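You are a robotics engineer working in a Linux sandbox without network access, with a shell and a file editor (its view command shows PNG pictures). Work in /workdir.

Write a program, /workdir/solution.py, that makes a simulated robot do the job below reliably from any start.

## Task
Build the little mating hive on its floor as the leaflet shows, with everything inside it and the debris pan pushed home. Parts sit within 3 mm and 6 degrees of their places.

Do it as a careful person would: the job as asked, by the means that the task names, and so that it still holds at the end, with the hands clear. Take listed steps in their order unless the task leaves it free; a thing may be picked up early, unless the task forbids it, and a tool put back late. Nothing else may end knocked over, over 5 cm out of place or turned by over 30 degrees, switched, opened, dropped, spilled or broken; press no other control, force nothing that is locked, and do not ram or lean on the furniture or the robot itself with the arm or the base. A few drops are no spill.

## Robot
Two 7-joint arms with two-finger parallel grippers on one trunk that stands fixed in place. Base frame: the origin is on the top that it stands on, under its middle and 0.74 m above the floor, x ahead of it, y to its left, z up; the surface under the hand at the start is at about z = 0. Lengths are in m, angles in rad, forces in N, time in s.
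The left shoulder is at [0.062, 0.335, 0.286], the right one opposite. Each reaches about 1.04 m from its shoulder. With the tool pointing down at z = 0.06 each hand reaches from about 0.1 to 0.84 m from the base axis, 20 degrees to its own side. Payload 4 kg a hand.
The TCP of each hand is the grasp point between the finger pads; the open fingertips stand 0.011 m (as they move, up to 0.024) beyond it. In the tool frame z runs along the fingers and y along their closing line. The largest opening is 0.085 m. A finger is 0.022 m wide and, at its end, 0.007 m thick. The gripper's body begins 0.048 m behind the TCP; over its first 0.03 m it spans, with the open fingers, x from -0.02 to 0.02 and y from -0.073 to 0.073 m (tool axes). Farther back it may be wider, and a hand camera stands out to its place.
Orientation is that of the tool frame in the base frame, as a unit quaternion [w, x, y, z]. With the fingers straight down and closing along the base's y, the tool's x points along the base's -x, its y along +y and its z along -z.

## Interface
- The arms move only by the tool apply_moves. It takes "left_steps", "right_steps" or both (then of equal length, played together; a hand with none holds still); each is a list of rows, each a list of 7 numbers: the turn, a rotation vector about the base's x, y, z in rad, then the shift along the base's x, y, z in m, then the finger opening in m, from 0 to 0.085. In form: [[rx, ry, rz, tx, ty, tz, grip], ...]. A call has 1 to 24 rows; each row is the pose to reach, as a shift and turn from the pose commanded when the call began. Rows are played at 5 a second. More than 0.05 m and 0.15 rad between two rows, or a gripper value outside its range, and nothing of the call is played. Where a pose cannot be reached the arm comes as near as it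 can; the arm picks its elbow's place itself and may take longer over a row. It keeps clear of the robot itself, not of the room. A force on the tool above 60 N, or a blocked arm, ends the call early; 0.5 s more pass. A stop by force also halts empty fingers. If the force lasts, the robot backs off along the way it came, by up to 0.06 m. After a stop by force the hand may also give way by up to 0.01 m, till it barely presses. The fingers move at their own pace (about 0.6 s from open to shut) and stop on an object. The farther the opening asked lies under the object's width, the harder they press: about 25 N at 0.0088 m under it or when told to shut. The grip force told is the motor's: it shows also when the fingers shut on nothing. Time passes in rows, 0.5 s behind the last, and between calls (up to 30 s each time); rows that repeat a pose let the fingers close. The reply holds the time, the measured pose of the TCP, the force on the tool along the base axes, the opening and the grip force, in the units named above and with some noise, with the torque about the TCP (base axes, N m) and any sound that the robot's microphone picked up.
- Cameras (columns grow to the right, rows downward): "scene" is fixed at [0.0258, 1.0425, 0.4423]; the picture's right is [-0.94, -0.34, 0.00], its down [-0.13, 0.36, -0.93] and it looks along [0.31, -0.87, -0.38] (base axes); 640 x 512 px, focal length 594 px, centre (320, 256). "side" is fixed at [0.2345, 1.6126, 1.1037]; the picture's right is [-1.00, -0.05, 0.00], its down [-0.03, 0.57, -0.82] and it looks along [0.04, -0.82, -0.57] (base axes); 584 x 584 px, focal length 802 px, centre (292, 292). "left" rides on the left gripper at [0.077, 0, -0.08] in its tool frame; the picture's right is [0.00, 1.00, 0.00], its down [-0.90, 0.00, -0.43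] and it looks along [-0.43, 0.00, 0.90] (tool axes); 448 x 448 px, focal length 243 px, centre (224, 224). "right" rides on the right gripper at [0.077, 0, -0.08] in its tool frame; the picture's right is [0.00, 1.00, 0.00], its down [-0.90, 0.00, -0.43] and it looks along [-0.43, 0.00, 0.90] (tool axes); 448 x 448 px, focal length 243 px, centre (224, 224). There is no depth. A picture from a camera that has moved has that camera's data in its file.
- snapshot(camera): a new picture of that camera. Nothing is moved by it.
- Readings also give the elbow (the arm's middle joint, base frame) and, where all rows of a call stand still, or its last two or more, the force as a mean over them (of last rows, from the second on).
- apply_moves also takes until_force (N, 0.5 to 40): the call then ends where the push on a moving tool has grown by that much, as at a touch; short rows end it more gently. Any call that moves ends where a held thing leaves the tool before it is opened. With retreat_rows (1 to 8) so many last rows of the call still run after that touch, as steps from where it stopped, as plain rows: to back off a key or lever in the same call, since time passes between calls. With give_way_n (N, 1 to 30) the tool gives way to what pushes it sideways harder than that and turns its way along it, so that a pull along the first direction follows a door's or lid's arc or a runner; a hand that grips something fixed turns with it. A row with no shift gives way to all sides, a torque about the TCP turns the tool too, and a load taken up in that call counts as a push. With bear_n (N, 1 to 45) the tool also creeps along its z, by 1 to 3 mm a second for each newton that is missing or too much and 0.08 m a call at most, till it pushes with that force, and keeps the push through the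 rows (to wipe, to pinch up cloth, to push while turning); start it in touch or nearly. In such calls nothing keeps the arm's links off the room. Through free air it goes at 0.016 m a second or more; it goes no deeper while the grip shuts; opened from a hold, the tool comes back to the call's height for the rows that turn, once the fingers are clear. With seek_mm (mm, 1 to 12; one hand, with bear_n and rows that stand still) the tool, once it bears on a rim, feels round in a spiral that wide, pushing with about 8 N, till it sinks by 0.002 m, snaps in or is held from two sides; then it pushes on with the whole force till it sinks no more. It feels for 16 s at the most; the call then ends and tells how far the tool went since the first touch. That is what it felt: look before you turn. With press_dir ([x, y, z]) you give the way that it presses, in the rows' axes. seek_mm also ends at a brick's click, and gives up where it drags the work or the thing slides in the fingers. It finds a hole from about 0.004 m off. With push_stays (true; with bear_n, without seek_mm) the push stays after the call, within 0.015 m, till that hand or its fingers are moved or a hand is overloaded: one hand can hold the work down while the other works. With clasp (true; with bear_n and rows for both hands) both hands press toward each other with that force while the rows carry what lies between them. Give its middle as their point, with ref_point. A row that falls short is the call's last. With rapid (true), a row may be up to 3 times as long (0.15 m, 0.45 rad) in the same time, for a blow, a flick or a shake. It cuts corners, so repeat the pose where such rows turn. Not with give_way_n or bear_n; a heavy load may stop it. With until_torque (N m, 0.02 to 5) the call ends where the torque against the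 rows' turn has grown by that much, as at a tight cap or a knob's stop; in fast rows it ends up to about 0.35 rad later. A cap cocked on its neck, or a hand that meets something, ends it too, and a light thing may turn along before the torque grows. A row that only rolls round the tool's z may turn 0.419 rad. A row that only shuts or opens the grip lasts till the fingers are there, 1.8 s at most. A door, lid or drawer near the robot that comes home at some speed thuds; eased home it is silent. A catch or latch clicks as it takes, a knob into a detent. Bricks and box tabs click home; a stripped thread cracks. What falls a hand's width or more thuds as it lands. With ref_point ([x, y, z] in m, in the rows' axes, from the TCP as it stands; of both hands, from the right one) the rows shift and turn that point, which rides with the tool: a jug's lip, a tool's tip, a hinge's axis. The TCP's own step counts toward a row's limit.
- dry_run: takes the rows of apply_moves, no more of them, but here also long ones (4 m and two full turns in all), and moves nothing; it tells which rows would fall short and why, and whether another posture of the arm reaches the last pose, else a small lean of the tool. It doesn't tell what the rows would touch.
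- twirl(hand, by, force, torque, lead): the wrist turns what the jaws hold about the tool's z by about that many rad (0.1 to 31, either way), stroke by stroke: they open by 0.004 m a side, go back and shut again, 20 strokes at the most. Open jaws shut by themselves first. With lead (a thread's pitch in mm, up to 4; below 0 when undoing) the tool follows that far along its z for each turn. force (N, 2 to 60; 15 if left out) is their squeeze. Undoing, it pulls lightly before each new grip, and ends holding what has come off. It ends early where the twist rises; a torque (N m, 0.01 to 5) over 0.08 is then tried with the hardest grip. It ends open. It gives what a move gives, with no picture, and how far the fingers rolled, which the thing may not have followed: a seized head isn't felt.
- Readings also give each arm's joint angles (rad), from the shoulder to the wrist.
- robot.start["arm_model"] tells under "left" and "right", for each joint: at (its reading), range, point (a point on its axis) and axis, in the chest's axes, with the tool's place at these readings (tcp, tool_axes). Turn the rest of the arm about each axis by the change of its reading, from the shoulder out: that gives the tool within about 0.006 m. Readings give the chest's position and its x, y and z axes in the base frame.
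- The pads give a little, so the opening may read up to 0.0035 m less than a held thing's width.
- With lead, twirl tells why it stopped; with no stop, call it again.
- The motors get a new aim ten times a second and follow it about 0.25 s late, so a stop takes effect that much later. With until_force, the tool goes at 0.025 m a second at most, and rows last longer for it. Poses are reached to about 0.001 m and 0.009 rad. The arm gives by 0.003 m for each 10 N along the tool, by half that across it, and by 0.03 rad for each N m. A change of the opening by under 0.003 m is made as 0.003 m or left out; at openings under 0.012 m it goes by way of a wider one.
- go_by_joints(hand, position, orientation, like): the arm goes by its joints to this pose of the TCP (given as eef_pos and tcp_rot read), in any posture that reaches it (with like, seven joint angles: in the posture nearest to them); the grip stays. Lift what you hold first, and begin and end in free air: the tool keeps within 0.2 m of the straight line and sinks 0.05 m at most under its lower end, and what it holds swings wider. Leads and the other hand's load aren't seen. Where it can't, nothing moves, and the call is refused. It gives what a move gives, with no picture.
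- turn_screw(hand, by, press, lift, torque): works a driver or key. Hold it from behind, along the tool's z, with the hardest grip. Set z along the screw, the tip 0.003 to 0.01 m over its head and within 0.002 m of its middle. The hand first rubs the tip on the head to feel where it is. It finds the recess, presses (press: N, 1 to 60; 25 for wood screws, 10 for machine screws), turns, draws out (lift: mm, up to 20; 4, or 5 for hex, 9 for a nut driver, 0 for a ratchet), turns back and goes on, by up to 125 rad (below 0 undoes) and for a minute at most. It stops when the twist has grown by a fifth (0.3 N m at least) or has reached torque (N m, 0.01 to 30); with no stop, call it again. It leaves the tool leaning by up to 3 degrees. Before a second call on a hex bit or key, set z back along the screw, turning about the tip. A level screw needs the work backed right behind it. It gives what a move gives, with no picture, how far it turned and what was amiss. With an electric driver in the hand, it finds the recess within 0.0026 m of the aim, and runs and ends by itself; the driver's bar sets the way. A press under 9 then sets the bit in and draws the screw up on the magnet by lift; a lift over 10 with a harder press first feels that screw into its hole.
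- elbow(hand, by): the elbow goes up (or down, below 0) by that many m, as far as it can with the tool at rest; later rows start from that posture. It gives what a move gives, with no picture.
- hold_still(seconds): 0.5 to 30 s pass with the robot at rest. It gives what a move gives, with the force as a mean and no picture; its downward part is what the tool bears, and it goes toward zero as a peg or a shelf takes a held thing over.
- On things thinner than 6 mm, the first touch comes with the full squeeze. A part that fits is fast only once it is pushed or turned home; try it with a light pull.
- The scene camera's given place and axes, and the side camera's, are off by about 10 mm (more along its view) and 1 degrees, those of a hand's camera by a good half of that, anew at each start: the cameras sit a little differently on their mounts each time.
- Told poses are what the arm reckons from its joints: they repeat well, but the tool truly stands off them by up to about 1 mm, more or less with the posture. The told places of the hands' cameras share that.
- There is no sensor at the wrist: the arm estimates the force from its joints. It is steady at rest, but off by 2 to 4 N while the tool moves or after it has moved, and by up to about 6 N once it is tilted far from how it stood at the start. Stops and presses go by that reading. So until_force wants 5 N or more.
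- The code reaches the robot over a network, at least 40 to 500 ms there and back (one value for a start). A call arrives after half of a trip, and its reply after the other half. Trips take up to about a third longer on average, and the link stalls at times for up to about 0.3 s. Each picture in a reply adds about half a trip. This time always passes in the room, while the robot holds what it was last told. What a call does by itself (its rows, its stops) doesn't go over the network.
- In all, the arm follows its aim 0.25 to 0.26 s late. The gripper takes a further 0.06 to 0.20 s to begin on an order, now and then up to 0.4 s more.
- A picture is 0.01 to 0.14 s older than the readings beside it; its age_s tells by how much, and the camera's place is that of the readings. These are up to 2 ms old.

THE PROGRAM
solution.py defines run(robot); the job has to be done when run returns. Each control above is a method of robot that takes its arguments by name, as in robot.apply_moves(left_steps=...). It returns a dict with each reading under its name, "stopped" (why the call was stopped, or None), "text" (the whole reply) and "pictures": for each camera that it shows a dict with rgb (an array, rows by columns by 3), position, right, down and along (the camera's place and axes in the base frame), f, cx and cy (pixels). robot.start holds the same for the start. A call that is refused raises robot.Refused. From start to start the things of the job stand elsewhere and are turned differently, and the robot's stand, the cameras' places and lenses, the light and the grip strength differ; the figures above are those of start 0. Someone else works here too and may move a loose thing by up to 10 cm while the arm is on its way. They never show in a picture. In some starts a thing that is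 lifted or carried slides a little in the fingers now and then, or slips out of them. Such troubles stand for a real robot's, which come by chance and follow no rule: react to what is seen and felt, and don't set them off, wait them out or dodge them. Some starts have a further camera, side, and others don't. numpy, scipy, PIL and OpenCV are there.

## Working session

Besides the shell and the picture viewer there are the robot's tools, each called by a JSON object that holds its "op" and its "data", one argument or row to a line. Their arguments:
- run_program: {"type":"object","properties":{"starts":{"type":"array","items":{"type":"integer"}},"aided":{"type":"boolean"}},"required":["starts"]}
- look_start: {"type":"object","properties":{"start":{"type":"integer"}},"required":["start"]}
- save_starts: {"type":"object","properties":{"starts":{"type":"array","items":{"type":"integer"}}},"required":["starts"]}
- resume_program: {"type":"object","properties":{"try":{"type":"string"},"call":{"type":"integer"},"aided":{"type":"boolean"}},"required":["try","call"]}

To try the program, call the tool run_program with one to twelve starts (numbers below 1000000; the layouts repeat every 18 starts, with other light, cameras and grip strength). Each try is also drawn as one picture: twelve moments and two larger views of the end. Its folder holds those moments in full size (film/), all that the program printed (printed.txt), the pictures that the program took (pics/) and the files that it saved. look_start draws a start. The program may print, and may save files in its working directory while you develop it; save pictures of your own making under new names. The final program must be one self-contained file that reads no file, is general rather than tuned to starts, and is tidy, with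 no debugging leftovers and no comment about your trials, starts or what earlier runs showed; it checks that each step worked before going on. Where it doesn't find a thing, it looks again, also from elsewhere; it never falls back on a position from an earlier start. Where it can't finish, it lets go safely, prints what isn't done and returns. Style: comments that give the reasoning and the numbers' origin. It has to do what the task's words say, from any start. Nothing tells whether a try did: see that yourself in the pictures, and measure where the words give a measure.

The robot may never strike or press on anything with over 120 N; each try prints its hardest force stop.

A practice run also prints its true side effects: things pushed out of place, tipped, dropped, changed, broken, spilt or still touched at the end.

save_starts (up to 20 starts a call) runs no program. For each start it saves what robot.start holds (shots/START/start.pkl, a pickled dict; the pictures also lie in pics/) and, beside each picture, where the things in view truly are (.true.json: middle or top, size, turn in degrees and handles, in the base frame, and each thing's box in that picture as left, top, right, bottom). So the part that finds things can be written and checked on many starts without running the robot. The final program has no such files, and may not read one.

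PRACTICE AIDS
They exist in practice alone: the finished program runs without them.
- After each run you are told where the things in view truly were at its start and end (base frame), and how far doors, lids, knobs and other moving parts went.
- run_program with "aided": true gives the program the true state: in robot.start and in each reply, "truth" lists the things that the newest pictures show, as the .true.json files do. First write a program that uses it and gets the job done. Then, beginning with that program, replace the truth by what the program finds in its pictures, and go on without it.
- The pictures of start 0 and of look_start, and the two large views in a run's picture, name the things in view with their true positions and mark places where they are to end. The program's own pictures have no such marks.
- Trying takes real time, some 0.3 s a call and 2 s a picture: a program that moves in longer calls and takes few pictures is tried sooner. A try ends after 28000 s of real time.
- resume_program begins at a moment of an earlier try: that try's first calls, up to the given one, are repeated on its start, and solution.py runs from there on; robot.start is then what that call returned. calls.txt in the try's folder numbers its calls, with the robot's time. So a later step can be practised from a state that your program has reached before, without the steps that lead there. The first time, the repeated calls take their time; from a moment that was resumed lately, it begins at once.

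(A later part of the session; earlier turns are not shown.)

```bash
cd /workdir; cat src/g_robot.py src/h_transfer.py
```

```text
# ----------------------------------------------------------------------------
# The robot.
# ----------------------------------------------------------------------------
WIDE = 0.085


class Trouble(Exception):
    """A step didn't work out; it may be tried afresh."""


class Hand:
    """One arm with its gripper and camera: the last readings, and what it was last told."""

    def __init__(self, name, start):
        self.name, self.arm, self.camera = name, Arm(start, name), Camera()
        self.read(start)
        self.aim, self.grip, self.load, self.grasp = self.T, WIDE, None, None

    def read(self, reply):
        w, x, y, z = reply[self.name + "_tcp_rot"]
        self.T = pose(reply[self.name + "_eef_pos"], Rotation.from_quat([x, y, z, w]).as_matrix())
        self.q = np.array(reply[self.name + "_joint angles"])
        self.gap = min(reply[self.name + "_finger_gap"], WIDE)
        self.force = np.array(reply[self.name + "_ft_force"])

    def holds(self):
        """Whether the jaws rest on a thing of the expected width; the pads give by up to 3.5 mm."""
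        return max(self.grasp.width - 4 * MM, self.grip + 0.4 * MM) < self.gap < self.grasp.width + 2.5 * MM

    def take_over(self, thing):
        thing.fix_to(self)
        self.load = thing

    def hand_over(self, carrier):
        if self.load:
            self.load.fix_to(carrier)
        self.load = None

    def pads(self):
        """The frame between the pads, 8 mm from their ends, with its z as near to straight down as a slide can go."""
        return self.T @ pose(EZ * (fingertip(self.gap) - 8 * MM), turn(EY * math.atan2(-self.T[2, 0], -self.T[2, 2])))

    def square_load(self, free=(0, 1, 0, 0, 0, 1)):
        """The jaws centre and square what they hold: it can only swing between the pads and slide down."""
        pads, gripped = self.pads(), self.T @ inverse(self.grasp.tool)
        motion = inverse(pads) @ self.load.T @ inverse(gripped) @ pads
        self.load.T = pads @ nudge(np.r_[turn_of(motion), motion[:3, 3]] * free) @ inverse(pads) @ gripped

    def grasp_as_it_is(self):
        return Grasp(inverse(self.load.at), self.grasp.width)

    def load_balls(self):
        return NO_BALLS if self.load is None else placed(self.load.at, self.load.shape.balls)

    def balls(self, loaded=False):
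        return self.arm.balls(self.q, self.gap, self.load_balls() if loaded else NO_BALLS)[0]

    def column(self):
        """The part of the arm that can't get out of the way."""
        return self.arm.limbs[self.arm.carriers == 0]


class Rig:
    """Moves and pictures, planned against the world."""

    def __init__(self, robot, world):
        self.robot, self.world = robot, world
        self.hands = [Hand(name, robot.start) for name in HANDS]

    def other(self, hand):
        return self.hands[hand is self.hands[0]]

    def call(self, control, **arguments):
        """Call the robot; tells why the call was stopped, if it was."""
        try:
            reply = getattr(self.robot, control)(**arguments)
        except self.robot.Refused as refusal:
            raise Trouble(f"the robot refused a move ({refusal})") from None
        for hand in self.hands:
            hand.read(reply)
        return reply["stopped"]

    def line(self, hand, goal, row=0.02, grip=None, hold=0, **guard):
        """Move the tool straight to the goal in rows of this length; tells whether it was stopped."""
        hand.grip = hand.grip if grip is None else float(np.clip(grip, 0, WIDE))
        distance, angle = apart(hand.aim, goal)
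        count = max(1, math.ceil(distance / row), math.ceil(angle / (4 * row)))
        way = [between(hand.aim, goal, min(1, (i + 1) / count)) for i in range(count + hold)]
        for i in range(0, len(way), 24):
            rows = [[*turn_of(T[:3, :3] @ hand.aim[:3, :3].T).tolist(), *(T - hand.aim)[:3, 3].tolist(), hand.grip] for T in way[i:i + 24]]
            stopped = self.call("apply_moves", **{hand.name + "_steps": rows}, **guard)
            hand.aim = way[i:i + 24][-1]
            # After a stop, or short of a pose, the next rows count from where the tool is.
            if stopped or apart(hand.aim, hand.T)[0] > 8 * MM:
                hand.aim = hand.T
                return stopped or "fell short"
        return None

    def home_in(self, hand, goal, points, along):
        """Bring the tool to the goal so that these points of it lie right, seen along a direction.

        The arm reaches a pose only to 1 mm and half a degree, but tells where it is to
        0.1 mm: so it is aimed off by what it missed till that is under 0.25 mm.
        """
        aim = goal
        for _ in range(7):
            self.line(hand, aim, hold=2)
            misses = carry(hand.T, points) - carry(goal, points)
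            worst = np.linalg.norm(np.cross(misses, along), axis=1).max()
            NOTE("   home_in", worst * 1000, turn_of(hand.T[:3, :3] @ goal[:3, :3].T) * 1000)
            if worst < 0.25 * MM:
                break
            middle = pose(carry(aim, points.mean(0)))
            aim = middle @ nudge(-0.6 * np.r_[turn_of(hand.T[:3, :3] @ goal[:3, :3].T), misses.mean(0)]) @ inverse(middle) @ aim

    def rise(self, hand, height):
        """Go straight up till the TCP is at least this high."""
        if hand.aim[2, 3] < height - MM:
            self.line(hand, shifted(hand.aim, EZ * (height - hand.aim[2, 3])))

    def jaws(self, hand, opening):
        self.line(hand, hand.aim, grip=opening, hold=2)

    def space(self, hand, without=(), whole=True):
        """The hand's space, with the other arm as it stands or (not whole) taken to give way."""
        other = self.other(hand)
        things = [thing for thing in self.world.scene if thing not in without and not (hand.load and hand.load in (thing, thing.on))]
        return Space(hand.arm, things, other.balls(True) if whole else other.column(), hand.gap, hand.load_balls())

    def swing(self, hand, goal):
        """Go by the joints, in pieces short enough for the robot: it lets the tool stray
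        0.2 m from the straight line and sink 0.05 m under its lower end."""
        q = np.linspace(hand.q, goal, 21)
        tools = hand.arm.links(q)[:, 7]
        places = tools[:, :3, 3]
        if (np.linalg.norm(places - np.linspace(places[0], places[-1], 21), axis=1).max() > 0.13
                or places[:, 2].min() < places[[0, -1], 2].min() - 0.03):
            self.swing(hand, q[10])
            return self.swing(hand, goal)
        x, y, z, w = Rotation.from_matrix(tools[-1, :3, :3]).as_quat().tolist()
        stopped = self.call("go_by_joints", hand=hand.name, position=places[-1].tolist(), orientation=[w, x, y, z], like=goal.tolist())
        hand.aim = hand.T if stopped else tools[-1]
        if stopped:
            raise Trouble(f"the {hand.name} arm was stopped on its way ({stopped})")

    def travel(self, hand, goal):
        """Bring the arm to a posture by a free route; the other arm gives way if it must."""
        if abs(hand.q - goal).max() < 0.01:
            return
        # A large part that is tipped may swing round in the jaws.
        lean = 0.45 if hand.load and hand.load.shape.radius > 0.05 else np.pi
        self.make_way(hand, goal[None])
        route = self.space(hand).route(hand.q, goal, lean)
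        if route is None:
            wished = self.space(hand, whole=False).route(hand.q, goal, lean)
            if wished and self.make_way(hand, on_the_way([hand.q, *wished], 0.1)):
                route = self.space(hand).route(hand.q, goal, lean)
        if route is None:
            raise Trouble(f"no free route for the {hand.name} arm")
        for posture in route:
            self.swing(hand, posture)

    def make_way(self, hand, postures):
        """Have the other arm keep 50 mm off these postures, if it is empty; tells whether it moved."""
        other, fixed = self.other(hand), len(hand.column())
        needed = hand.arm.balls(postures, WIDE, hand.load_balls())[:, fixed:]
        if other.load or room_from_balls(needed, other.balls()[fixed:]).min() > 0.05:
            return False
        return self.park(other, needed.reshape(-1, 4))

    def park(self, hand, keep_off=NO_BALLS):
        """Raise the arm into a crook over its own column, as near as may be; tells whether it moved."""
        azimuth, lean, forearm, roll = np.random.default_rng(0).uniform([-2.2, -0.7, 0.7, -2.5], [2.2, 0.4, 1.3, 2.5], (300, 4)).T
        q = np.c_[azimuth, lean, 0 * lean, forearm - lean, 0 * lean, np.full(len(lean), 1.7), roll]
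        space, keep_off = self.space(hand), np.vstack([keep_off, POLE_BALLS])
        off = [room_from_balls(balls[len(hand.column()):], keep_off) for balls in hand.arm.balls(q, hand.gap)]
        room = np.minimum(space.room(q), np.array(off) - 0.04)
        for goal in q[np.argsort(np.linalg.norm((q - hand.q) * LEVERS, axis=1) + 100 * (0.03 - room).clip(0))][:4]:
            route = space.route(hand.q, goal)
            if route:
                for posture in route:
                    self.swing(hand, posture)
                return True
        return False

    def picture(self, hand):
        """A picture from the hand's camera, once the arm has come to rest."""
        self.call("hold_still", seconds=0.5)
        picture = self.robot.snapshot(camera=hand.name)["pictures"][hand.name]
        return View(picture, hand.camera, np.vstack([POLE_BALLS] + [h.balls() for h in self.hands]))

    def look(self, *wishes):
        """A picture from a camera aimed as wished, or None."""
        hand = self.aim_camera(*wishes)
        return hand and self.picture(hand)

    def aim_camera(self, points, distance, hands=None, dislike=None, keep_off=NO_BALLS):
        """Bring a camera to where it sees these points from about that far; tells its hand, or None.

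        dislike(directions) is an added cost for each direction from the points to the camera.
        """
        target = points.mean(0)
        directions = np.array([turn(EZ * azimuth) @ turn(-EY * elevation) @ EX
                               for azimuth in np.radians(np.arange(0, 360, 30)) for elevation in np.radians([20, 35, 50, 65, 80])])
        cameras, costs = [], []
        for direction, extra in zip(directions, dislike(directions) if dislike else 1 - directions[:, 2]):
            for farther in 1, 1.5:
                eye = target + farther * distance * direction
                hidden = np.min([t.shape.hits(carry(inverse(t.T), eye), (points - eye) @ t.T[:3, :3]) for t in self.world.scene], 0) < 0.97
                side = unit(np.cross(direction, EZ))
                for roll in np.radians(np.arange(0, 360, 45)):
                    # Aimed 12 degrees off, the points show in the upper part, clear of the fingers.
                    cameras.append(pose(eye, np.array([side, np.cross(side, direction), -direction]).T @ turn(EZ * roll) @ turn(-EX * 0.2)))
                    costs.append(extra + 4 * hidden.mean() + 2 * (farther - 1))
        tools, costs = np.array(cameras) @ inverse(MOUNT), np.array(costs)
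        tools, costs = tools[tools[:, 2, 2] < 0], costs[tools[:, 2, 2] < 0]
        choices = []
        for hand in hands or [h for h in self.hands if h.load is None]:
            space = self.space(hand, whole=self.other(hand).load is not None)
            space.others = np.vstack([space.others, keep_off])
            cheap = np.argsort(costs)[:400]
            q, posture_costs = space.postures(tools[cheap, None], hand_too=True)
            q, total = q[:, 0], costs[cheap] + posture_costs + 0.5 * np.linalg.norm((q[:, 0] - hand.q) * LEVERS, axis=1)
            for i in np.argsort(total)[:25]:
                if np.isfinite(total[i]):
                    eye = (tools[cheap[i]] @ MOUNT)[:3, 3]
                    sight = chain(target, eye + 0.1 * unit(target - eye), 0.01)
                    body = np.vstack([hand.arm.balls(q[i], hand.gap)[0, :len(hand.arm.limbs)], space.others])
                    choices.append((total[i] + 3 * (room_from_balls(sight, body) < -0.005), hand, q[i]))
        for _, hand, posture in sorted(choices, key=lambda choice: choice[0])[:4]:
            try:
                self.travel(hand, posture)
            except Trouble:
                continue
            return hand
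        return None

# ----------------------------------------------------------------------------
# The leaflet's steps.
# ----------------------------------------------------------------------------
class Step:
    """How one part goes into a seat, given in the frame of a thing of the shape `on` (None: the table).

    turns: in how many ways round it fits.  entry: how many mm above the seat the close fit
    begins.  drop: how many mm above the seat it is let go, where the fingers can't follow.
    free: the places (mm from the seat) by which it comes, the nearest first.
    """

    def __init__(self, shape, seat, on=FLOOR, turns=2, entry=0, drop=0, free=None):
        self.shape, self.seat, self.on, self.drop = shape, seat, on, drop
        self.seats = [seat @ flat(0, 0, 2 * np.pi * i / turns) for i in range(turns)]
        # The part is lined up 4 mm over the close fit.  It comes there from 25 mm over the pins.
        free = free or [EZ * (max(159 - seat[2, 3] / MM, entry + 25) if on in (FLOOR, None) else entry + 55)]
        self.offsets = np.array([EZ * drop, EZ * entry, EZ * (entry + 4), *free]) * MM
        # The corners of the part that go in first.
        corners = shape.middle + shape.half * np.array(list(itertools.product((1, -1), repeat=3)))
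        self.corners = corners[np.argsort(corners @ seat[2, :3])[:4]]

    def ways(self, frame):
        """For each way round: the part's poses from where it is let go out to free air."""
        return [frame @ np.array([shifted(seat, by) for by in self.offsets]) for seat in self.seats]


def seat(x, y, z, yaw=0.0):
    return flat(x * MM, y * MM, yaw, z * MM)


def set_down(part, at, host=None):
    """The step that puts the part on the table, or between the 22 mm pegs of its rack."""
    return Step(part.shape, at, host and host.shape, turns=1, entry=22 if host else 0)


# The pan is set down 8 mm before its slot, lifted till its nose is 10 mm inside, and pushed home.
PAN_BEFORE = Step(PAN, seat(0, -130, 0), turns=1, free=[(0, -8, 45)])
PAN_STARTED, PAN_HOME = seat(0, -111.7, 4), seat(0, -9.5, 4)
PAN_IN = Step(PAN, PAN_HOME, turns=1)
# The leaflet's order.  The seats are the middles of the grooves, pockets and notches.
STEPS = [
    PAN_BEFORE,
    Step(FEEDER, seat(58.4, 0, DECK), entry=4),
    Step(CANDY, seat(0, 0, 2), FEEDER, entry=78, drop=56),
    Step(END_WALL, seat(98, 0, DECK, np.pi / 2), entry=100),
    Step(ENTRANCE_WALL, seat(-98, 0, DECK, np.pi / 2), entry=100),
    Step(SIDE_WALL, seat(0, 58, DECK), turns=1, entry=100),
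    Step(SIDE_WALL, seat(0, -58, DECK), turns=1, entry=100),
    Step(EXCLUDER, seat(23.9, 0, DECK), entry=10),
    # Its pocket lies only 3 mm off the entrance wall, so the block comes in from outside.
    Step(BLOCK, seat(-111, 0, DECK), entry=4, free=[(-20, 0, 35), (-20, 0, 80)]),
    *(Step(FRAME, seat(x, 0, EAVES - 10 - 77), entry=10, drop=2.5) for x in (-0.1, -33.2, -66.1)),
    Step(CROWN, seat(0, 0, EAVES), turns=1, entry=8),
    Step(CELL, seat(-49.6, 0, 6 - 31), CROWN, turns=6, entry=31, drop=5),
    Step(ROOF, seat(0, 0, 117), entry=31),
]

# ----------------------------------------------------------------------------
# Choosing how a thing is taken from one place to another.
# ----------------------------------------------------------------------------
# How one grasp works out at one place: the arm's postures along the way, the
# opening of the jaws there, and the cost.
Fit = collections.namedtuple("Fit", "way postures opening cost")
Transfer = collections.namedtuple("Transfer", "hand grasp take give cost")

# By how much the jaws open wider than the thing, with what that costs: to come down
# round a thing takes more room than to let go of it.
TO_TAKE = (24 * MM, 0), (14 * MM, 0.4), (8 * MM, 1.2)
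TO_GIVE = (12 * MM, 0), (6 * MM, 0.2), (3.5 * MM, 0.6)


def fits(rig, hand, part, way, choices, margins, standing_at=None, least=1.5 * MM):
    """Those of the grasps that work all along a way of the part's poses, each with its Fit.

    The way starts where the part rests, and the open hand comes or goes straight above that.
    least is the room that the fingers must have.
    """
    choices = list(choices)
    if not choices:
        return {}
    tools = way @ np.array([grasp.tool for grasp in choices])[:, None]
    widths = np.array([grasp.width for grasp in choices])
    leans = np.arccos(np.clip(-tools[:, 0, 2, 2], -1, 1))
    costs = np.where(leans < 1.35, (leans / 0.55) ** 2, np.inf)
    space = rig.space(hand, [part], whole=False)
    space.load, space.gap = NO_BALLS, WIDE / 2
    resting = Thing(part.name, part.shape, way[0] if standing_at is None else standing_at)
    lifts = raised(np.eye(4), [0, 0.012, 0.025, 0.05, 0.08])
    openings = np.zeros(len(choices))
    for width in np.unique(widths):
        these = np.flatnonzero((widths == width) & np.isfinite(costs))
        above = lifts @ tools[these, :1]
        closed = np.minimum.reduce([
            room_from_things(placed(tools[these], finger_balls(width)), space.things).min(1),
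            room_from_things(placed(np.hstack([above, tools[these]]), HAND_BALLS), space.things).min(1) - 2 * MM,
            room_from_things(placed(above, HAND_BALLS), [resting]).min(1) - 2 * MM])
        best = np.full(len(these), np.inf)
        for margin, cost in margins:
            todo = np.flatnonzero((best > cost + 0.3) & (closed > least))
            opening = min(width + margin, WIDE)
            balls = placed(above[todo], finger_balls(opening))
            room = np.minimum(room_from_things(balls, space.things).min(1), closed[todo])
            # Beside the thing itself the open fingers have only the room that their opening gives.
            feasible = (room > least) & (room_from_things(balls, [resting]).min(1) > MM)
            total = np.where(feasible, cost + 150 * (5 * MM - room).clip(0), np.inf)
            openings[these[todo[total < best[todo]]]] = opening
            best[todo] = np.minimum(best[todo], total)
        costs[these] += best
    good = np.flatnonzero(np.isfinite(costs))
    postures, arm_costs = space.postures(tools[good])
    return {choices[i]: Fit(way, q, openings[i], costs[i] + cost)
            for i, q, cost in zip(good, postures, arm_costs) if np.isfinite(cost)}


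def cheapest(tables):
    """For each grasp the best of its fits in several tables, each table with an added cost."""
    best = {}
    for table, extra in tables:
        for grasp, found in table.items():
            if grasp not in best or found.cost + extra < best[grasp].cost:
                best[grasp] = found._replace(cost=found.cost + extra)
    return best


def takings(rig, hand, part, at):
    """The grasps by which the hand can pick the part up from a pose.

    It is lifted clear of everything (150 mm) if the arm reaches that far, else of the
    racks' pegs.  A light thing that lies at the end of the arm's reach may also be met
    askew, since the closing jaws square it up.
    """
    choices = GRASPS[part.shape]
    high = fits(rig, hand, part, raised(at, [0, 0.07, 0.15]), choices, TO_TAKE)
    rest = [grasp for grasp in choices if grasp not in high]
    tables = [(high, 0), (fits(rig, hand, part, raised(at, [0, 0.05]), rest, TO_TAKE), 0.8)]
    if part.shape in (BLOCK, CANDY) and not any(table for table, _ in tables):
        for askew in np.linspace(-0.55, 0.55, 12):
            way = raised(pose(at[:3, 3], turn(EZ * askew) @ at[:3, :3]), [0, 0.05])
            tables.append((fits(rig, hand, part, way, choices, [(45 * MM, 0), (30 * MM, 0.3)], at), 1 + 4 * abs(askew)))
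    return cheapest(tables)


def givings(rig, hand, part, ways, choices, **limits):
    """Those of the grasps by which the hand can bring the part to the end of one of these ways."""
    return cheapest([(fits(rig, hand, part, way, choices, TO_GIVE, **limits), 0) for way in ways])


def best_transfer(rig, part, ways, takes):
    """The best way to bring the part along one of these ways, given each hand's takings; or None."""
    found = []
    for hand, take in takes.items():
        for grasp, give in givings(rig, hand, part, ways, take).items():
            swing = np.linalg.norm((take[grasp].postures[-1] - give.postures[-1]) * LEVERS)
            found.append(Transfer(hand, grasp, take[grasp], give, grasp.cost + take[grasp].cost + give.cost + 0.2 * swing))
    return min(found, key=lambda transfer: transfer.cost, default=None)


def reach_cost(rig, points):
    """For points on the table: how far each is outside the ring round an arm's column in
    which that arm works easily from above; summed over the arms, with the better one doubled."""
    spans = np.array([np.linalg.norm(points[..., :2] - hand.arm.shoulder[:2], axis=-1) for hand in rig.hands])
    outside = (0.30 - spans).clip(0) + (spans - 0.62).clip(0)
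    return outside.sum(0) + outside.min(0)


def free_places(rig, thing, balls, others, wanted, turns):
    """Upright poses on a 25 mm grid at which these balls of the thing lie on the table and
    touch nothing, with a cost that grows as room and reach fall short."""
    grid = np.mgrid[0.1:0.8:0.025, -0.5:0.5:0.025].reshape(2, -1).T
    rotations = np.array([flat(0, 0, yaw) for yaw in np.arange(turns) * 2 * np.pi / turns])
    poses = np.tile(rotations, (len(grid), 1, 1))
    poses[:, :2, 3] = np.repeat(grid, turns, 0)
    poses = np.vstack([[thing.T], poses])
    poses = poses[reach_cost(rig, poses[:, :3, 3]) < 0.45]
    robot = np.vstack([POLE_BALLS] + [hand.column() for hand in rig.hands])
    costs = []
    for i in range(0, len(poses), 500):
        spread = placed(poses[i:i + 500], balls)
        room = np.minimum(room_from_things(spread, others, table=False), room_from_balls(spread, robot) - 0.02)
        on_table = rig.world.on_table(spread[..., :2].reshape(-1, 2), 0.01).reshape(len(spread), -1).all(1)
        costs.append(np.where(on_table & (room > 6 * MM), 3 * (1 - room / wanted).clip(0) ** 2, np.inf)
                     + 10 * reach_cost(rig, spread).mean(1))
    costs = np.concatenate(costs)
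    return poses[np.isfinite(costs)], costs[np.isfinite(costs)]


def spread_out(poses, costs):
    """The upright poses, cheapest first, leaving out those within 60 mm and 35 degrees of a cheaper one."""
    poses = poses[np.argsort(costs)]
    while len(poses):
        yield poses[0]
        far = np.linalg.norm(poses[:, :2, 3] - poses[0, :2, 3], axis=1) > 0.06
        poses = poses[far | (poses[:, :2, 0] @ poses[0, :2, 0] < math.cos(0.6))]
```

```bash
cd /workdir; sed -n 1,360p src/i_job.py
```

```text
# ----------------------------------------------------------------------------
# The job.
# ----------------------------------------------------------------------------
DOWN = np.diag([-1.0, 1, -1])
# How far under a thing's width the jaws are sent: 10 mm gives the full grip.
SQUEEZE = {CANDY: 3 * MM}
# The things that stand safely on the bare table.
STABLE = FLOOR, PAN, FEEDER, CANDY, BLOCK, CROWN, CELL, ROOF
# Till the walls are found the arms keep between their own columns, and within 0.75 m.
CAGE = Shape(mirrored(box(900, (400, 900), (0, 1500), PLAIN), 1) + box((750, 900), 400, (0, 1500), PLAIN), spacing=1.0)
GROUND = Thing("ground", None, np.eye(4))
TRIES = 8
# The slot is 14 mm high and the pan 12: the heights over its bottom at which the pan is tried.
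PAN_LIFTS = 1.4 * MM, 2.2 * MM, 0.6 * MM, 3 * MM


def slab(height):
    """Stands for whatever hasn't been seen yet."""
    return Thing("unseen", Shape(box(1500, 1500, (0, height), PLAIN), spacing=1.0), np.eye(4))


class Job:
    def __init__(self, robot):
        self.world = World()
        self.rig = Rig(robot, self.world)
        self.floor = self.world.floor
        self.built, self.site, self.witness, self.pan_tries = [], None, None, 0
        # Of the held part: the step that puts it back, and whether it is to be set down and taken afresh.
        self.origin, self.staging = None, False
        self.failures = collections.Counter()
        self.dice = np.random.default_rng(0)

    # ---- Looking round ----

    def survey(self):
        """Find everything, and learn the cameras' mounts from it."""
        world, rig = self.world, self.rig
        # Till the table has been seen, the hands stay high and the limbs over 200 mm.
        world.scene = [slab(200)]
        views = []
        for hand in rig.hands:
            rig.rise(hand, 0.42)
        # The hand that is farthest over on the other's side goes first.
        order = sorted(rig.hands, key=lambda h: h.T[1, 3] * np.sign(h.arm.shoulder[1]))
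        for hand in order:
            posture = hand.arm.solve(pose((0.33, 0.2 * np.sign(hand.arm.shoulder[1]), 0.45), DOWN), 0)[0][0]
            rig.travel(hand, np.r_[posture[:6], 2.4 * np.sign(hand.q[6])])
        for hand in order:
            start = hand.q
            for quarter in range(4):
                rig.swing(hand, start - quarter * np.pi / 2 * np.sign(start[6]) * np.eye(7)[6])
                views.append(rig.picture(hand))
            hand.camera.learn_table(views[-4:])
        world.scene = []
        world.find(world.room, views)
        self.first_calibration(views)
        self.search([world.room, world.floor, world.wall_rack, world.frame_rack, world.crown, world.pan, world.roof,
                     world.feeder, world.candy, world.block, world.cell], views, [world.stand])
        # Close and slanting views of the floor fix the mounts along their lines of sight.
        corners = carry(self.floor.T, FLOOR.balls[:12, :3])
        for hand in order:
            for side in 1, -1:
                wanted = unit(EZ + side * 0.7 * EY)
                views.append(rig.look(corners, 0.27, [hand], lambda directions: 3 * (1 - directions @ wanted)))
        views = [view for view in views if view]
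        self.calibrate(views)
        for thing in world.crown, *world.side_walls:
            world.orient(thing, views, world.scene)

    def first_calibration(self, views):
        """Learn the mounts roughly from the floor, which has the most edges, wherever it seems to be."""
        world, floor = self.world, self.floor
        floor.T = np.eye(4)
        for floor.T in likely_places(views, world.scene, [floor], world.on_table, 3):
            world.admit(floor)
            world.orient(floor, views, world.scene)
            if self.calibrate(views):
                return
            world.forget(floor)
            for view in views:
                view.camera.error, view.slip = np.zeros((2, 6))

    def calibrate(self, views):
        """Learn the mounts from the floor, then from all that is known; tells whether the floor showed."""
        world = self.world
        locked = careful_fit(views, world.scene, {self.floor: standing(10 * MM, 0.1)}, [[self.floor]], mounts=True)
        world.orient(self.floor, locked, world.scene)
        parts = [thing for thing in world.scene if thing.shape in GRASPS]
        free = {thing.on or thing: standing(10 * MM, 0.1) for thing in parts}
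        for thing in free:
            world.confirm(thing, views, False)
        free.update({thing: standing(0.5 * MM, 0.01) for thing in parts if thing.on})
        fit(views, world.scene, free, parts, (3, 2, 2, 1.5, 1.5, 1.5), mounts=True)
        for view in locked:
            view.camera.doubt = 2 * MM
        for view in views:
            view.mask_robot()
        return bool(locked)

    def search(self, things, views, optional=(), near=None):
        """Find these things in the views, looking further where the table has been seen worst."""
        world, rig = self.world, self.rig
        places = np.mgrid[-0.3:1.15:0.04, -1:1:0.04, 0.02:1].reshape(3, -1).T
        for _ in range(12):
            for thing in [*things, *optional]:
                if thing not in world.scene and views:
                    world.find(thing, views, near)
            missing = [thing for thing in things if thing not in world.scene]
            spots = places[world.on_table(places[:, :2], 0.04)]
            spots = spots[room_from_things(np.c_[spots + 0.03 * EZ, 0 * spots[:, 0]][:, None], world.scene) > 0.03]
            spots = spots[room_from_balls(np.c_[spots, 0 * spots[:, 0]][:, None], np.vstack([POLE_BALLS] + [h.column() for h in rig.hands])) > 0.01]
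            seen = np.zeros(len(spots))
            for view in views:
                points = carry(inverse(view.T), spots)
                seen += view.visible(points, world.scene) * (0.6 / np.linalg.norm(points, axis=1)) ** 2
            need = np.exp(-seen) * (1 if near is None else np.exp(-np.linalg.norm(spots - near[0], axis=1) ** 2 / near[1] ** 2))
            if not missing:
                return
            apart_squared = ((spots[:, None] - spots) ** 2).sum(2)
            middle = (np.exp(-apart_squared / 0.15 ** 2) @ need).argmax()
            patch = spots[np.argsort(apart_squared[middle] / need)[:12]]
            for hand in rig.hands:
                rig.rise(hand, 0.2 + (2 * hand.load.shape.radius if hand.load else 0))
            unseen = [slab(150)] + [Thing("unseen walls", CAGE, np.eye(4))] * (world.room not in world.scene)
            world.scene += unseen
            view = rig.look(patch + 0.15 * EZ, 0.25)
            world.scene = world.scene[:-len(unseen)]
            views += [view] if view else []
            places = places if view else places[np.linalg.norm(places - spots[middle], axis=1) > 0.15]
        raise Trouble("not found: " + ", ".join(thing.name for thing in missing))

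    # ---- Choosing where to build ----

    def unplaced(self, shape):
        return [thing for thing in self.world.things if thing.shape is shape and thing not in self.built]

    def host(self, step):
        """The thing that has the step's seat."""
        return next((thing for thing in self.world.things if thing.shape is step.on), GROUND)

    def ways(self, step):
        return step.ways(self.host(step).T)

    def takes(self, part, at=None):
        """Each hand's ways to take the part; those that have failed before are dearer."""
        return {hand: {grasp: found._replace(cost=found.cost + self.failures[hand, part] + self.failures[hand, grasp])
                       for grasp, found in takings(self.rig, hand, part, part.T if at is None else at).items()}
                for hand in self.rig.hands}

    def rehearse(self, site, takes, limit):
        """What all the steps would cost with the floor at this site, as far as the limit."""
        poses = [(thing, thing.on, thing.at) for thing in self.world.things]
        self.floor.T, total, left = site, 0, list(takes)
        for step in STEPS:
            part = next(part for part in left if part.shape is step.shape)
            left.remove(part)
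            ways = self.ways(step)
            transfer = best_transfer(self.rig, part, ways, takes[part])
            if transfer is None:
                # A part can be set down and taken afresh, if only some grasp brings it to its seat.
                possible = any(givings(self.rig, hand, part, ways, GRASPS[part.shape]) for hand in self.rig.hands)
                total += 12 if possible and part.shape in STABLE else 40 if possible else np.inf
            else:
                total += min(transfer.cost, 12)
            part.on, part.at = self.host(step), step.seat
            if total > limit:
                break
        for thing, thing.on, thing.at in poses:
            pass
        return total

    def choose_site(self):
        """Where to build: where the floor is, if the job can be done there, else on free table.

        It needs room all round, and 150 mm before the slot for the pan and the hand that brings it.
        """
        world, rig = self.world, self.rig
        parts = [thing for thing in world.things if thing.shape in GRASPS and thing is not self.floor]
        takes = {part: self.takes(part) for part in parts}
        pan_way = [chain((x, -0.075, 0.008), (x, -0.19, 0.008), 0.012) for x in (-0.05, 0, 0.05)]
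        hands_over = [(0, -0.215, 0.02, 0.01), (0, -0.215, 0.11, 0.03), (-0.13, 0, 0.13, 0.03)]
        balls = np.vstack([FLOOR.balls[:40] * [1, 1, 1, 0], *pan_way, hands_over])
        others = [thing for thing in world.scene if thing not in (self.floor, world.pan)]
        poses, costs = free_places(rig, self.floor, balls, others, 0.05, 24)
        clear = room_from_things(placed(poses, FLOOR.balls), [world.pan], table=False) > 0.01
        here = self.floor.T
        # Moving the floor is reckoned as dear as setting a part down on the way.
        best, chosen = np.inf, here
        if len(poses) and np.array_equal(poses[0], here):
            best = self.rehearse(here, takes, np.inf) - 8
        NOTE("site here", here, best, len(poses))
        floor_takes = self.takes(self.floor)
        for site in itertools.islice(spread_out(poses[clear], costs[clear]), 8):
            if best < 22:
                break
            transfer = best_transfer(rig, self.floor, self.ways(set_down(self.floor, site)), floor_takes)
            total = np.inf if transfer is None else transfer.cost + self.rehearse(site, takes, best - transfer.cost)
            NOTE("site", site, transfer and transfer.cost, total)
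            if total < best:
                best, chosen = total, site
        if best == np.inf:
            raise Trouble("no place on the table has room to build in")
        return chosen

    # ---- Measuring ----

    def locate(self, hand, part):
        """Bring the part's pose, and its neighbours', up to date from the hand's camera."""
        world = self.world
        views = [self.rig.picture(hand)]
        base = part.on or part
        if not world.find(base, views, (base.middle(), MOVED), True):
            raise Trouble(f"the {base.name} isn't where it was")
        if part.on:
            free = {base: standing(MM, 0.01), part: ASKEW if base is self.floor else IN_RACK}
            fit(views, world.scene, free, family(base, world.scene))
            if part.shape is SIDE_WALL:
                world.orient(part, views, world.scene)
            NOTE("racked", part.name, part.T, support(views, world.scene, [part]))
        world.refresh(views, part.middle(), [base])

    def pictures(self, hand):
        return [self.rig.picture(h) for h in (hand, self.witness) if h]

    def measure(self, views, part, host=GROUND, doubt=ASKEW):
        """Fit the part, held or just let go, and the host with all on it to the views; tells the part's support."""
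        world, base, hand = self.world, host.on or host, self.holder()
        if hand and not hand.holds():
            raise Trouble(f"the {part.name} has slipped out")
        group = [thing for thing in family(base, world.scene) if thing is not part and base is not GROUND]
        free = {thing: standing(5 * MM, 0.05) if thing is base else SEATED for thing in group}
        free[part] = IN_JAWS if hand else doubt
        for afresh in False, True:
            was = part.at, base.T
            base.T = level(base.T)
            if hand:
                hand.square_load()
            careful_fit(views, world.scene, free, [things for things in ([part], group) if things])
            found, ground = support(views, world.scene, [part]), support(views, world.scene, group)
            NOTE("measure", part.name, inverse(host.T) @ part.T, "in hand", (part.at - was[0])[:3, 3] * 1000, "base", (base.T - was[1])[:3, 3] * 1000,
                 np.array(found), np.array(ground), [round(support([v], world.scene, [part]).edges, 2) for v in views])
            moved, slid = ground.length > 300 and ground.edges < 0.45, hand and found.score < FAIR
            if afresh or not (moved or slid):
                break
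            if moved and not world.find(base, views, (base.middle(), MOVED)):
                raise Trouble(f"the {base.name} isn't where it was")
            if slid:
                world.follow(part, views)
        if hand and found.score < 0.3:
            raise Trouble(f"the {part.name} isn't seen in the jaws")
        return found

    def call_witness(self, hand, points, postures, anew=False):
        """Bring the other hand's camera to where it sees these points, clear of the hand's postures.

        A picture tells little along its line of sight.  The holder's own camera looks along
        the pads, so the witness looks across them; anew, it looks square to how it did before.
        """
        rig = self.rig
        across = unit([side * hand.T[:3, 1] + 0.7 * EZ for side in (1, -1)])
        before = unit((rig.other(hand).T @ MOUNT)[:3, 3] - points.mean(0))

        def dislike(directions):
            sights = np.linspace(0.01, 0.2, 20)[:, None, None, None] * directions[:, None] + points
            hidden = room_from_balls(np.concatenate([sights, 0 * sights[..., :1]], -1).transpose(1, 2, 0, 3), holder) < 2 * MM
            return 3 * (abs(directions @ before) if anew else 1 - (directions @ across.T).max(1)) + 2 * hidden.mean(1)

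        holder = hand.arm.balls(postures[len(postures) // 2], hand.gap)[0]
        keep_off = hand.arm.balls(postures, WIDE, hand.load_balls()).reshape(-1, 4) + [0, 0, 0, 0.015]
        self.witness = rig.aim_camera(points, 0.15 + np.linalg.norm(points[0] - points.mean(0)), [rig.other(hand)], dislike, keep_off)
        NOTE("witness", self.witness and (inverse(self.floor.T) @ self.witness.T @ MOUNT)[:3, 3] * 1000)

    # ---- Taking ----

    def grip(self, part, transfer):
        """Close the jaws on the part.  It is looked at twice on the way down, in case it has been moved."""
        rig, hand, grasp, plan = self.rig, transfer.hand, transfer.grasp, transfer.take
        NOTE("TAKE", part.name, hand.name, "lean", np.degrees(np.arccos(-grasp.tool[2, 2])), grasp.tool[:3, 3] * 1000, grasp.tool[:3, 1], "open", plan.opening * 1000, "cost", transfer.cost)
        planned, self.witness, hand.grasp = part.T, None, grasp
        on_part = inverse(planned) @ plan.way[0] @ grasp.tool
        rig.make_way(hand, plan.postures)
        rig.travel(hand, plan.postures[-1])
        rig.jaws(hand, plan.opening)
        try:
            for height in (plan.way[-1] - plan.way[0])[2, 3], 0.04, 0:
                if rig.line(hand, shifted(part.T @ on_part, EZ * height), until_force=7):
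                    raise Trouble(f"the hand met something on its way to the {part.name}")
                if height:
                    self.locate(hand, part)
                    if differ(part.T, planned, 8 * MM, 0.12):
                        raise Trouble(f"the {part.name} has moved")
            rig.jaws(hand, grasp.width - SQUEEZE.get(part.shape, 10 * MM))
            NOTE("gap", hand.gap * 1000, "of", grasp.width * 1000)
            if not hand.holds():
                rig.jaws(hand, plan.opening)
                raise Trouble(f"the jaws missed the {part.name}")
        except Trouble:
            rig.rise(hand, (plan.way[-1] @ grasp.tool)[2, 3])
            raise
        self.origin = None if part.on is self.floor else set_down(part, part.at, part.on)

    def take(self, part, transfer):
        """Pick the part up, and see how it lies in the jaws."""
        rig, hand, way = self.rig, transfer.hand, transfer.take.way
        self.grip(part, transfer)
        hand.take_over(part)
        hand.square_load((0, 1, 0, 1, 0, 1))
        start, gripped, hand.grasp = hand.aim, part.at, hand.grasp_as_it_is()
        for height, row in (0.035, 0.007), ((way[-1] - way[0])[2, 3], 0.02):
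            if rig.line(hand, shifted(start, EZ * height), row) or not hand.holds():
                raise Trouble(f"the {part.name} didn't come up")
        self.measure(self.pictures(hand), part)
        # A part that has slid toward the fingertips is put back and gripped afresh.
        slide = np.linalg.norm((part.at @ inverse(gripped))[:3, 3])
        NOTE("lifted", slide * 1000, np.degrees(apart(part.at, gripped)[1]))
        if slide > 6 * MM and self.origin:
            self.insert(hand, self.origin)
            raise Trouble(f"the {part.name} slid in the jaws")

    def held_fit(self, hand, step):
        """The best way to bring what the hand holds, as it lies there, to the step's seat."""
        grasp = hand.grasp_as_it_is()
        return givings(self.rig, hand, hand.load, self.ways(step), [grasp], least=-0.5 * MM).get(grasp)

    def let_go(self, hand, opening, carrier):
        """Open the jaws and go straight up; the part stays on the carrier (None: the table)."""
        hand.hand_over(carrier)
        self.rig.jaws(hand, opening)
        start = hand.aim
        self.rig.line(hand, shifted(start, EZ * 0.03), 0.008)
        self.rig.line(hand, shifted(start, EZ * 0.08))

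    # ---- Fitting a part ----

    def insert(self, hand, step):
        """Bring the held part down into the step's seat and let go of it."""
        rig, part, host = self.rig, hand.load, self.host(step)
        plan = self.held_fit(hand, step)
        if plan is None:
            raise Trouble(f"the {part.name} can't be brought there as it is held")
        end, mouth, hover, *free = inverse(host.T) @ plan.way
        planned, full = plan.way[0] @ inverse(part.at), (mouth - end)[2, 3]
        # A part that is to touch down is sent 1.5 mm too far.  The first 6 mm show whether it enters.
        deepest = full + 1.5 * MM * (step.drop == 0)
        first = min(deepest, 6 * MM)

        def tool(at, depth=0.0):
            return host.T @ shifted(at, -depth * EZ) @ inverse(part.at)

        def depth():
            """How far the highest of the leading corners has come past the mouth."""
            return (carry(mouth, step.corners) - carry(inverse(host.T) @ part.T, step.corners))[:, 2].min()

        def gauge(twice=False):
            views = self.pictures(hand)
            if twice and self.witness:
                self.call_witness(hand, carry(host.T @ hover, step.corners), plan.postures, anew=True)
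                views += self.pictures(None)
            self.measure(views, part, host)
```

```bash
cd /workdir; sed -n 361,710p src/i_job.py
```

```text
        def enter():
            for attempt in range(8):
                # The broad parts hide their seats from the holder's camera.
                gauge(twice=part.shape in (CROWN, ROOF) or attempt % 2)
                # The pictures may be off by a few tenths of a millimetre, which is all the
                # play that the grooves have: so further tries scatter ever more widely.
                scatter = self.dice.normal(0, 0.3 * MM * attempt ** 0.5, 3) * [1, 1, 0]
                rig.home_in(hand, tool(shifted(hover, scatter)), carry(part.at, step.corners), EZ)
                NOTE("lined up", attempt, inverse(host.T) @ part.T)
                stopped = rig.line(hand, shifted(hand.aim, -EZ * (first + (hover - mouth)[2, 3])), MM, until_force=6)
                # A part that lands on a rim may slide or turn in the jaws unfelt.
                gauge()
                NOTE("entered", bool(stopped), depth() * 1000, hand.force)
                if depth() > min(full, first) - 2 * MM:
                    return
                rig.line(hand, tool(hover), 4 * MM)
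            self.staging = True
            raise Trouble(f"the {part.name} won't go in")

        def sink():
            for _ in range(3):
                if depth() < full - 8 * MM:
                    rig.line(hand, tool(mouth, full - 4 * MM), until_force=10)
                if depth() > full - 8 * MM:
                    rig.line(hand, tool(mouth, deepest), MM, until_force=7)
                NOTE("seated", depth() * 1000, inverse(host.T) @ part.T, hand.force)
                if depth() < full - 2 * MM:
                    gauge()
                if depth() > full - 2 * MM:
                    return
                rig.line(hand, tool(mouth, depth() - 3 * MM), 2 * MM)
            raise Trouble(f"the {part.name} sticks")

        self.witness = None
        rig.make_way(hand, plan.postures)
        rig.travel(hand, plan.postures[-1])
        if host is not GROUND:
            self.call_witness(hand, carry(host.T @ hover, step.corners), plan.postures)
        gauge()
        if differ(tool(end), planned, 10 * MM, 0.12):
            raise Trouble(f"the way for the {part.name} has to be planned anew")
        try:
            for at in (*free[::-1], hover):
                if rig.line(hand, tool(at), until_force=8):
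                    raise Trouble(f"the {part.name} met something on its way")
            if full > 0:
                enter()
            if full == 0 or deepest > first:
                sink()
        except Trouble:
            for at in [hover] * int(depth() > -4 * MM) + free:
                rig.line(hand, tool(at))
            raise
        self.let_go(hand, plan.opening, None if host is GROUND or step is PAN_BEFORE else host.on or host)
        # The part has sunk from where it was let go to its seat's level.
        part.T = level(part.T, host.T @ step.seat)

    # ---- The pan ----

    def pan_within(self, side, angle, nearest, farthest):
        """Whether the pan lies this well in line with its slot, with its nose between these depths in it."""
        at = inverse(self.floor.T) @ self.world.pan.T
        depth = at[1, 3] + PAN.most[1] - FLOOR.least[1]
        return abs(at[0, 3]) < side and abs(yaw_of(at)) < angle and nearest < depth < farthest

    def pan_started(self):
        return self.pan_within(5 * MM, 0.1, 4 * MM, 0.12)

    def start_pan(self):
        """Lift the pan from before its slot and put its nose in.

        The slot leaves 1 mm of play each way, and the loose floor gives way to a miss unfelt.
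        Pictures tell heights no better than that, but a lift from the table is exact.
        """
        rig, pan, floor = self.rig, self.world.pan, self.floor
        inside = shifted(PAN_STARTED, EZ * PAN_LIFTS[self.pan_tries % len(PAN_LIFTS)])
        before, nose = shifted(inside, -14 * MM * EY), np.array([PAN.most * [side, 1, 0.2] for side in (1, -1)])
        transfer = best_transfer(rig, pan, [floor.T @ np.array([inside, before])], self.takes(pan))
        if transfer is None:
            raise Trouble("no hand can bring the debris pan into its slot")
        self.grip(pan, transfer)
        hand, self.pan_tries = transfer.hand, self.pan_tries + 1
        try:
            self.call_witness(hand, carry(pan.T, nose), np.array([hand.q, *transfer.give.postures]))
            pan.T = level(pan.T)
            self.measure(self.pictures(hand), pan, floor, standing(3 * MM, 0.05))
            hand.take_over(pan)
            # The pads lay the knob flat against themselves, but leave it turned as it is.
            pan.at = pose(rotation=turn(np.cross(pan.at[:3, 2], unit(pan.at[:3, 2] * [1, 0, 1])))) @ pan.at
            hand.grasp = hand.grasp_as_it_is()
            NOTE("pan gripped", inverse(floor.T) @ pan.T)
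            rig.line(hand, shifted(hand.aim, EZ * inside[2, 3]), 2 * MM)
            rig.home_in(hand, level(floor.T) @ before @ inverse(pan.at), carry(pan.at, nose), floor.T[:3, 1])
            NOTE("lined up", inverse(floor.T) @ pan.T)
            rig.line(hand, shifted(hand.aim, (floor.T @ (inside - before))[:3, 3]), 2 * MM, until_force=6)
            self.measure(self.pictures(hand), pan, floor)
            if not self.pan_started():
                rig.line(hand, shifted(hand.aim, -8 * MM * floor.T[:3, 1]), 4 * MM)
                rig.line(hand, shifted(hand.aim, -EZ * inside[2, 3]), 2 * MM, until_force=6)
                raise Trouble("the debris pan missed its slot")
        finally:
            self.let_go(hand, transfer.give.opening, None)
            pan.T = level(pan.T)

    def push_home(self):
        """Push the pan by its knob to the back of the slot, where the floor gives way by a few mm; tells the hand."""
        rig, pan = self.rig, self.world.pan
        start = shifted(PAN_HOME, EY * ((inverse(self.floor.T) @ pan.T - PAN_HOME)[1, 3] - 3 * MM))
        places = np.array([PAN_HOME, start, shifted(start, 0.06 * EZ)])
        options = [(plan, grasp, hand) for hand in rig.hands
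                   for grasp, plan in fits(rig, hand, pan, self.floor.T @ places, PUSHES, [(0, 0)]).items()]
        if not options:
            raise Trouble("no hand reaches the debris pan's knob")
        plan, grasp, hand = min(options, key=lambda option: option[0].cost + np.linalg.norm((option[0].postures[-1] - option[2].q) * LEVERS))
        NOTE("PUSH", hand.name, grasp.tool[:3, 3] * 1000, plan.cost)
        expected, self.witness = pan.T, None if self.witness is hand else self.witness
        rig.make_way(hand, plan.postures)
        rig.travel(hand, plan.postures[-1])
        self.seen_near(self.pictures(hand), pan, self.floor)
        if not self.pan_started() or math.dist(pan.T[:2, 3], expected[:2, 3]) > 4 * MM:
            raise Trouble("the debris pan isn't where it was let go")
        rig.jaws(hand, grasp.width)
        home, behind, _ = self.floor.T @ places @ grasp.tool
        inward = self.floor.T[:3, 1]
        try:
            if rig.line(hand, behind, until_force=7):
                raise Trouble("the hand met something on its way to the debris pan")
            rig.line(hand, shifted(home, 7 * MM * inward), 3 * MM, until_force=12)
            pan.on, pan.at = self.floor, PAN_HOME
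            rig.line(hand, shifted(hand.aim, -10 * MM * inward))
        finally:
            rig.line(hand, shifted(hand.aim, 0.08 * EZ))
            rig.jaws(hand, WIDE)
        return hand

    def place_pan(self):
        pan = self.world.pan
        if pan.on is self.floor and self.looks_seated(pan, PAN_IN):
            return
        if self.holder() or not self.pan_within(8 * MM, 0.15, -0.03, 0.12):
            self.settle_floor()
            self.locate(*self.deliver(PAN_BEFORE))
        if not self.pan_started():
            self.start_pan()
        self.check(self.pictures(self.push_home()), pan, PAN_IN)

    # ---- Checking ----

    def seen_near(self, views, part, host, doubt=ASKEW):
        """Measure a part that has been let go; if it doesn't show where it should, it has to be looked for."""
        found = self.measure(views, part, host, doubt)
        if found.length > 60 and found.score < 0.3:
            part.fix_to(None)
            self.world.forget(part)
            raise Trouble(f"the {part.name} isn't where it was let go")
        return found

    def check(self, views, part, step):
        """See that the part lies in the step's seat, and count it as built in."""
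        host = self.host(step)
        found = self.seen_near(views, part, host, IN_SLOT if part.shape is PAN else ASKEW)
        distance, angle = min((apart(inverse(host.T) @ part.T, seat) for seat in step.seats), key=lambda found: found[1])
        NOTE("CHECK", part.name, distance * 1000, np.degrees(angle), np.array(found))
        # The job allows 3 mm and 6 degrees.  The candy has only to lie in the feeder.
        if part.shape is not CANDY and (distance > 2.7 * MM or angle > 0.08 and part.shape is not CELL):
            raise Trouble(f"the {part.name} sits {distance / MM:.1f} mm and {math.degrees(angle):.0f} degrees off its place")
        self.built.append(part)

    def look_twice(self, part):
        """Pictures of the part from two directions, as square to each other as may be."""
        points, views = carry(part.T, part.shape.balls[:30, :3]), []
        for _ in range(2):
            sights = unit(np.reshape([view.T[:3, 3] - part.middle() for view in views], (-1, 3)))
            view = self.rig.look(points, 0.14 + part.shape.radius, None, lambda directions: 3 * abs(directions @ sights.T).sum(1))
            views += [view] if view else []
        return views

    def looks_seated(self, part, step):
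        """Look afresh at a part that seemed to sit badly, before it is taken out again."""
        try:
            self.check(self.look_twice(part), part, step)
        except Trouble:
            if part not in self.world.scene:
                raise
        return part in self.built

    # ---- The whole ----

    def holder(self):
        return next((hand for hand in self.rig.hands if hand.load), None)

    def detour(self, part, takes, step=None, limit=np.inf):
        """The step to a free place on the table, and the transfer there; or twice None.

        With a step, the part must get on from there to that seat, at a cost under the limit.
        """
        rig, options = self.rig, []
        others = [thing for thing in self.world.scene if thing is not part and thing.on is not part]
        for spot in itertools.islice(spread_out(*free_places(rig, part, part.shape.balls[:30], others, 0.07, 8)), 400):
            first = best_transfer(rig, part, self.ways(set_down(part, spot)), takes)
            second = first and best_transfer(rig, part, self.ways(step or set_down(part, spot)), self.takes(part, spot))
            if second:
                options.append((second.cost >= limit, first.cost + second.cost, set_down(part, spot), first))
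            if len(options) == 8:
                break
        too_dear, _, aside, transfer = min(options, key=lambda option: option[:2], default=[True] * 4)
        return (None, None) if too_dear else (aside, transfer)

    def plan(self, step):
        """A part for the step, its transfer (or None), and whether that goes to the table first."""
        # One that sits badly in the hive comes before its spare twins.
        parts = self.unplaced(step.shape)
        parts = [part for part in parts if part.on is self.floor] or parts
        takes = {part: self.takes(part) for part in parts}
        options = [(best_transfer(self.rig, part, self.ways(step), takes[part]), part) for part in parts]
        transfer, part = min(options, key=lambda option: option[0].cost if option[0] else np.inf)
        cost = transfer.cost if transfer else np.inf
        if part.shape in STABLE and any(takes[part].values()) and cost > 11:
            staging = self.detour(part, takes[part], step, cost - 6)[1]
            return part, staging or transfer, bool(staging)
        return part, transfer, False

    def fetch(self, step):
        """Take a part for the step, or else a loose part that is in its way; tells the hand."""
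        world = self.world
        wanted, transfer, self.staging = part, _, _ = self.plan(step)
        ends = np.array([wanted.middle(), self.ways(step)[0][0, :3, 3]])
        for other in [thing for thing in world.scene if thing.shape in STABLE and thing.on is None and thing not in (wanted, self.floor)]:
            if transfer is None and other.shape.distance(carry(inverse(other.T), ends)).min() < 0.15:
                world.forget(other)
                freed = self.plan(step)[1]
                world.admit(other)
                part, transfer, self.staging = other, freed and self.detour(other, self.takes(other))[1], True
        if transfer is None:
            raise Trouble(f"no hand can bring the {wanted.name} to its place")
        try:
            self.take(part, transfer)
        except Trouble:
            self.failures.update({(transfer.hand, part): 0.3, (transfer.hand, transfer.grasp): 0.3})
            raise
        return transfer.hand

    def put_aside(self, hand, step=None):
        """Set the held part where it can be taken afresh, for the step if there is one."""
        part, aside = hand.load, None
        if part.shape in STABLE:
            aside = self.detour(part, {hand: {hand.grasp_as_it_is(): Fit(None, hand.q[None], 0, 0)}}, step)[0]
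        if not (aside or self.origin):
            raise Trouble(f"there is nowhere to put the {part.name}")
        self.insert(hand, aside or self.origin)
        self.locate(hand, part)

    def deliver(self, step):
        """Bring a part to the step's seat; tells the hand and the part."""
        hand = self.holder() or self.fetch(step)
        part = hand.load
        if self.staging or self.held_fit(hand, step) is None:
            self.put_aside(hand, step if part.shape is step.shape else None)
            raise Trouble(f"the {part.name} has to be taken afresh")
        self.insert(hand, step)
        return hand, part

    def settle_floor(self):
        """Have the floor stand where the job can be done, also if someone has moved it."""
        def astray():
            return self.site is None or differ(self.floor.T, self.site, 0.03, 0.3)

        hand = self.holder()
        if hand is None and astray():
            self.site = self.choose_site()
        if hand.load is self.floor if hand else astray():
            self.locate(*self.deliver(set_down(self.floor, self.site)))

    def place(self, step):
        if not any(part.on is self.floor and self.looks_seated(part, step) for part in self.unplaced(step.shape)):
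            hand, part = self.deliver(step)
            self.check(self.pictures(hand), part, step)

    def find_fallen(self, hand):
        """A part that has left the jaws has most likely dropped into the seat or the rack below it."""
        world, part = self.world, hand.load
        hand.hand_over(None)
        self.let_go(hand, hand.grasp.width + 12 * MM, None)
        seats = [(self.host(step), seat) for step in (self.origin, *STEPS) if step and step.shape is part.shape for seat in step.seats]
        below = [(host, host.T @ seat) for host, seat in seats if not differ(level(part.T, host.T @ seat), host.T @ seat, 0.025, 0.5)]
        for host, part.T in below[:1]:
            part.fix_to(None if host is GROUND or part.shape is PAN else host.on or host)
            if self.measure(self.look_twice(part), part, host).score > FAIR:
                return
        part.fix_to(None)
        world.forget(part)

    def recover(self):
        """Look for what has been lost from the jaws or from sight."""
        world, hand = self.world, self.holder()
        if hand and not hand.holds():
            self.find_fallen(hand)
        lost = [thing for thing in world.things if thing.on is None and thing not in world.scene and thing is not world.stand]
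        if lost:
            self.search(lost, [], near=(lost[0].middle(), 0.25))

    def persist(self, action, *arguments):
        """Try a step again after each trouble, up to TRIES times."""
        for attempt in range(TRIES):
            try:
                if attempt:
                    self.recover()
                return action(*arguments)
            except Trouble as trouble:
                last = trouble
                NOTE("TROUBLE", trouble)
        raise last

    def build(self):
        self.persist(self.survey)
        self.persist(self.place_pan)
        for step in STEPS[1:]:
            self.persist(self.place, step)

    def stand_back(self):
        """Put down what is still held, and draw the arms up out of the way."""
        rig, hand = self.rig, self.holder()
        if hand and hand.holds():
            with contextlib.suppress(Trouble):
                self.put_aside(hand)
        if hand and hand.load:
            # With nowhere to take it, the part is lowered till it rests.
            if hand.holds():
                rig.line(hand, shifted(hand.aim, -EZ * hand.aim[2, 3]), until_force=6)
            self.let_go(hand, hand.grasp.width + 12 * MM, None)
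        for hand in rig.hands:
            if self.floor in self.world.scene:
                rig.park(hand, np.array([[*self.floor.middle(), 0.25]]))


def run(robot):
    job = Job(robot)
    try:
        job.build()
    except Trouble as trouble:
        print(f"Stopped: {trouble}.")
    with contextlib.suppress(Trouble):
        job.stand_back()
    left = [thing.name for step in dict.fromkeys(step.shape for step in STEPS) for thing in job.unplaced(step)]
    print("Not in place: " + ", ".join(left) + "." if left else "The hive is built.")
```

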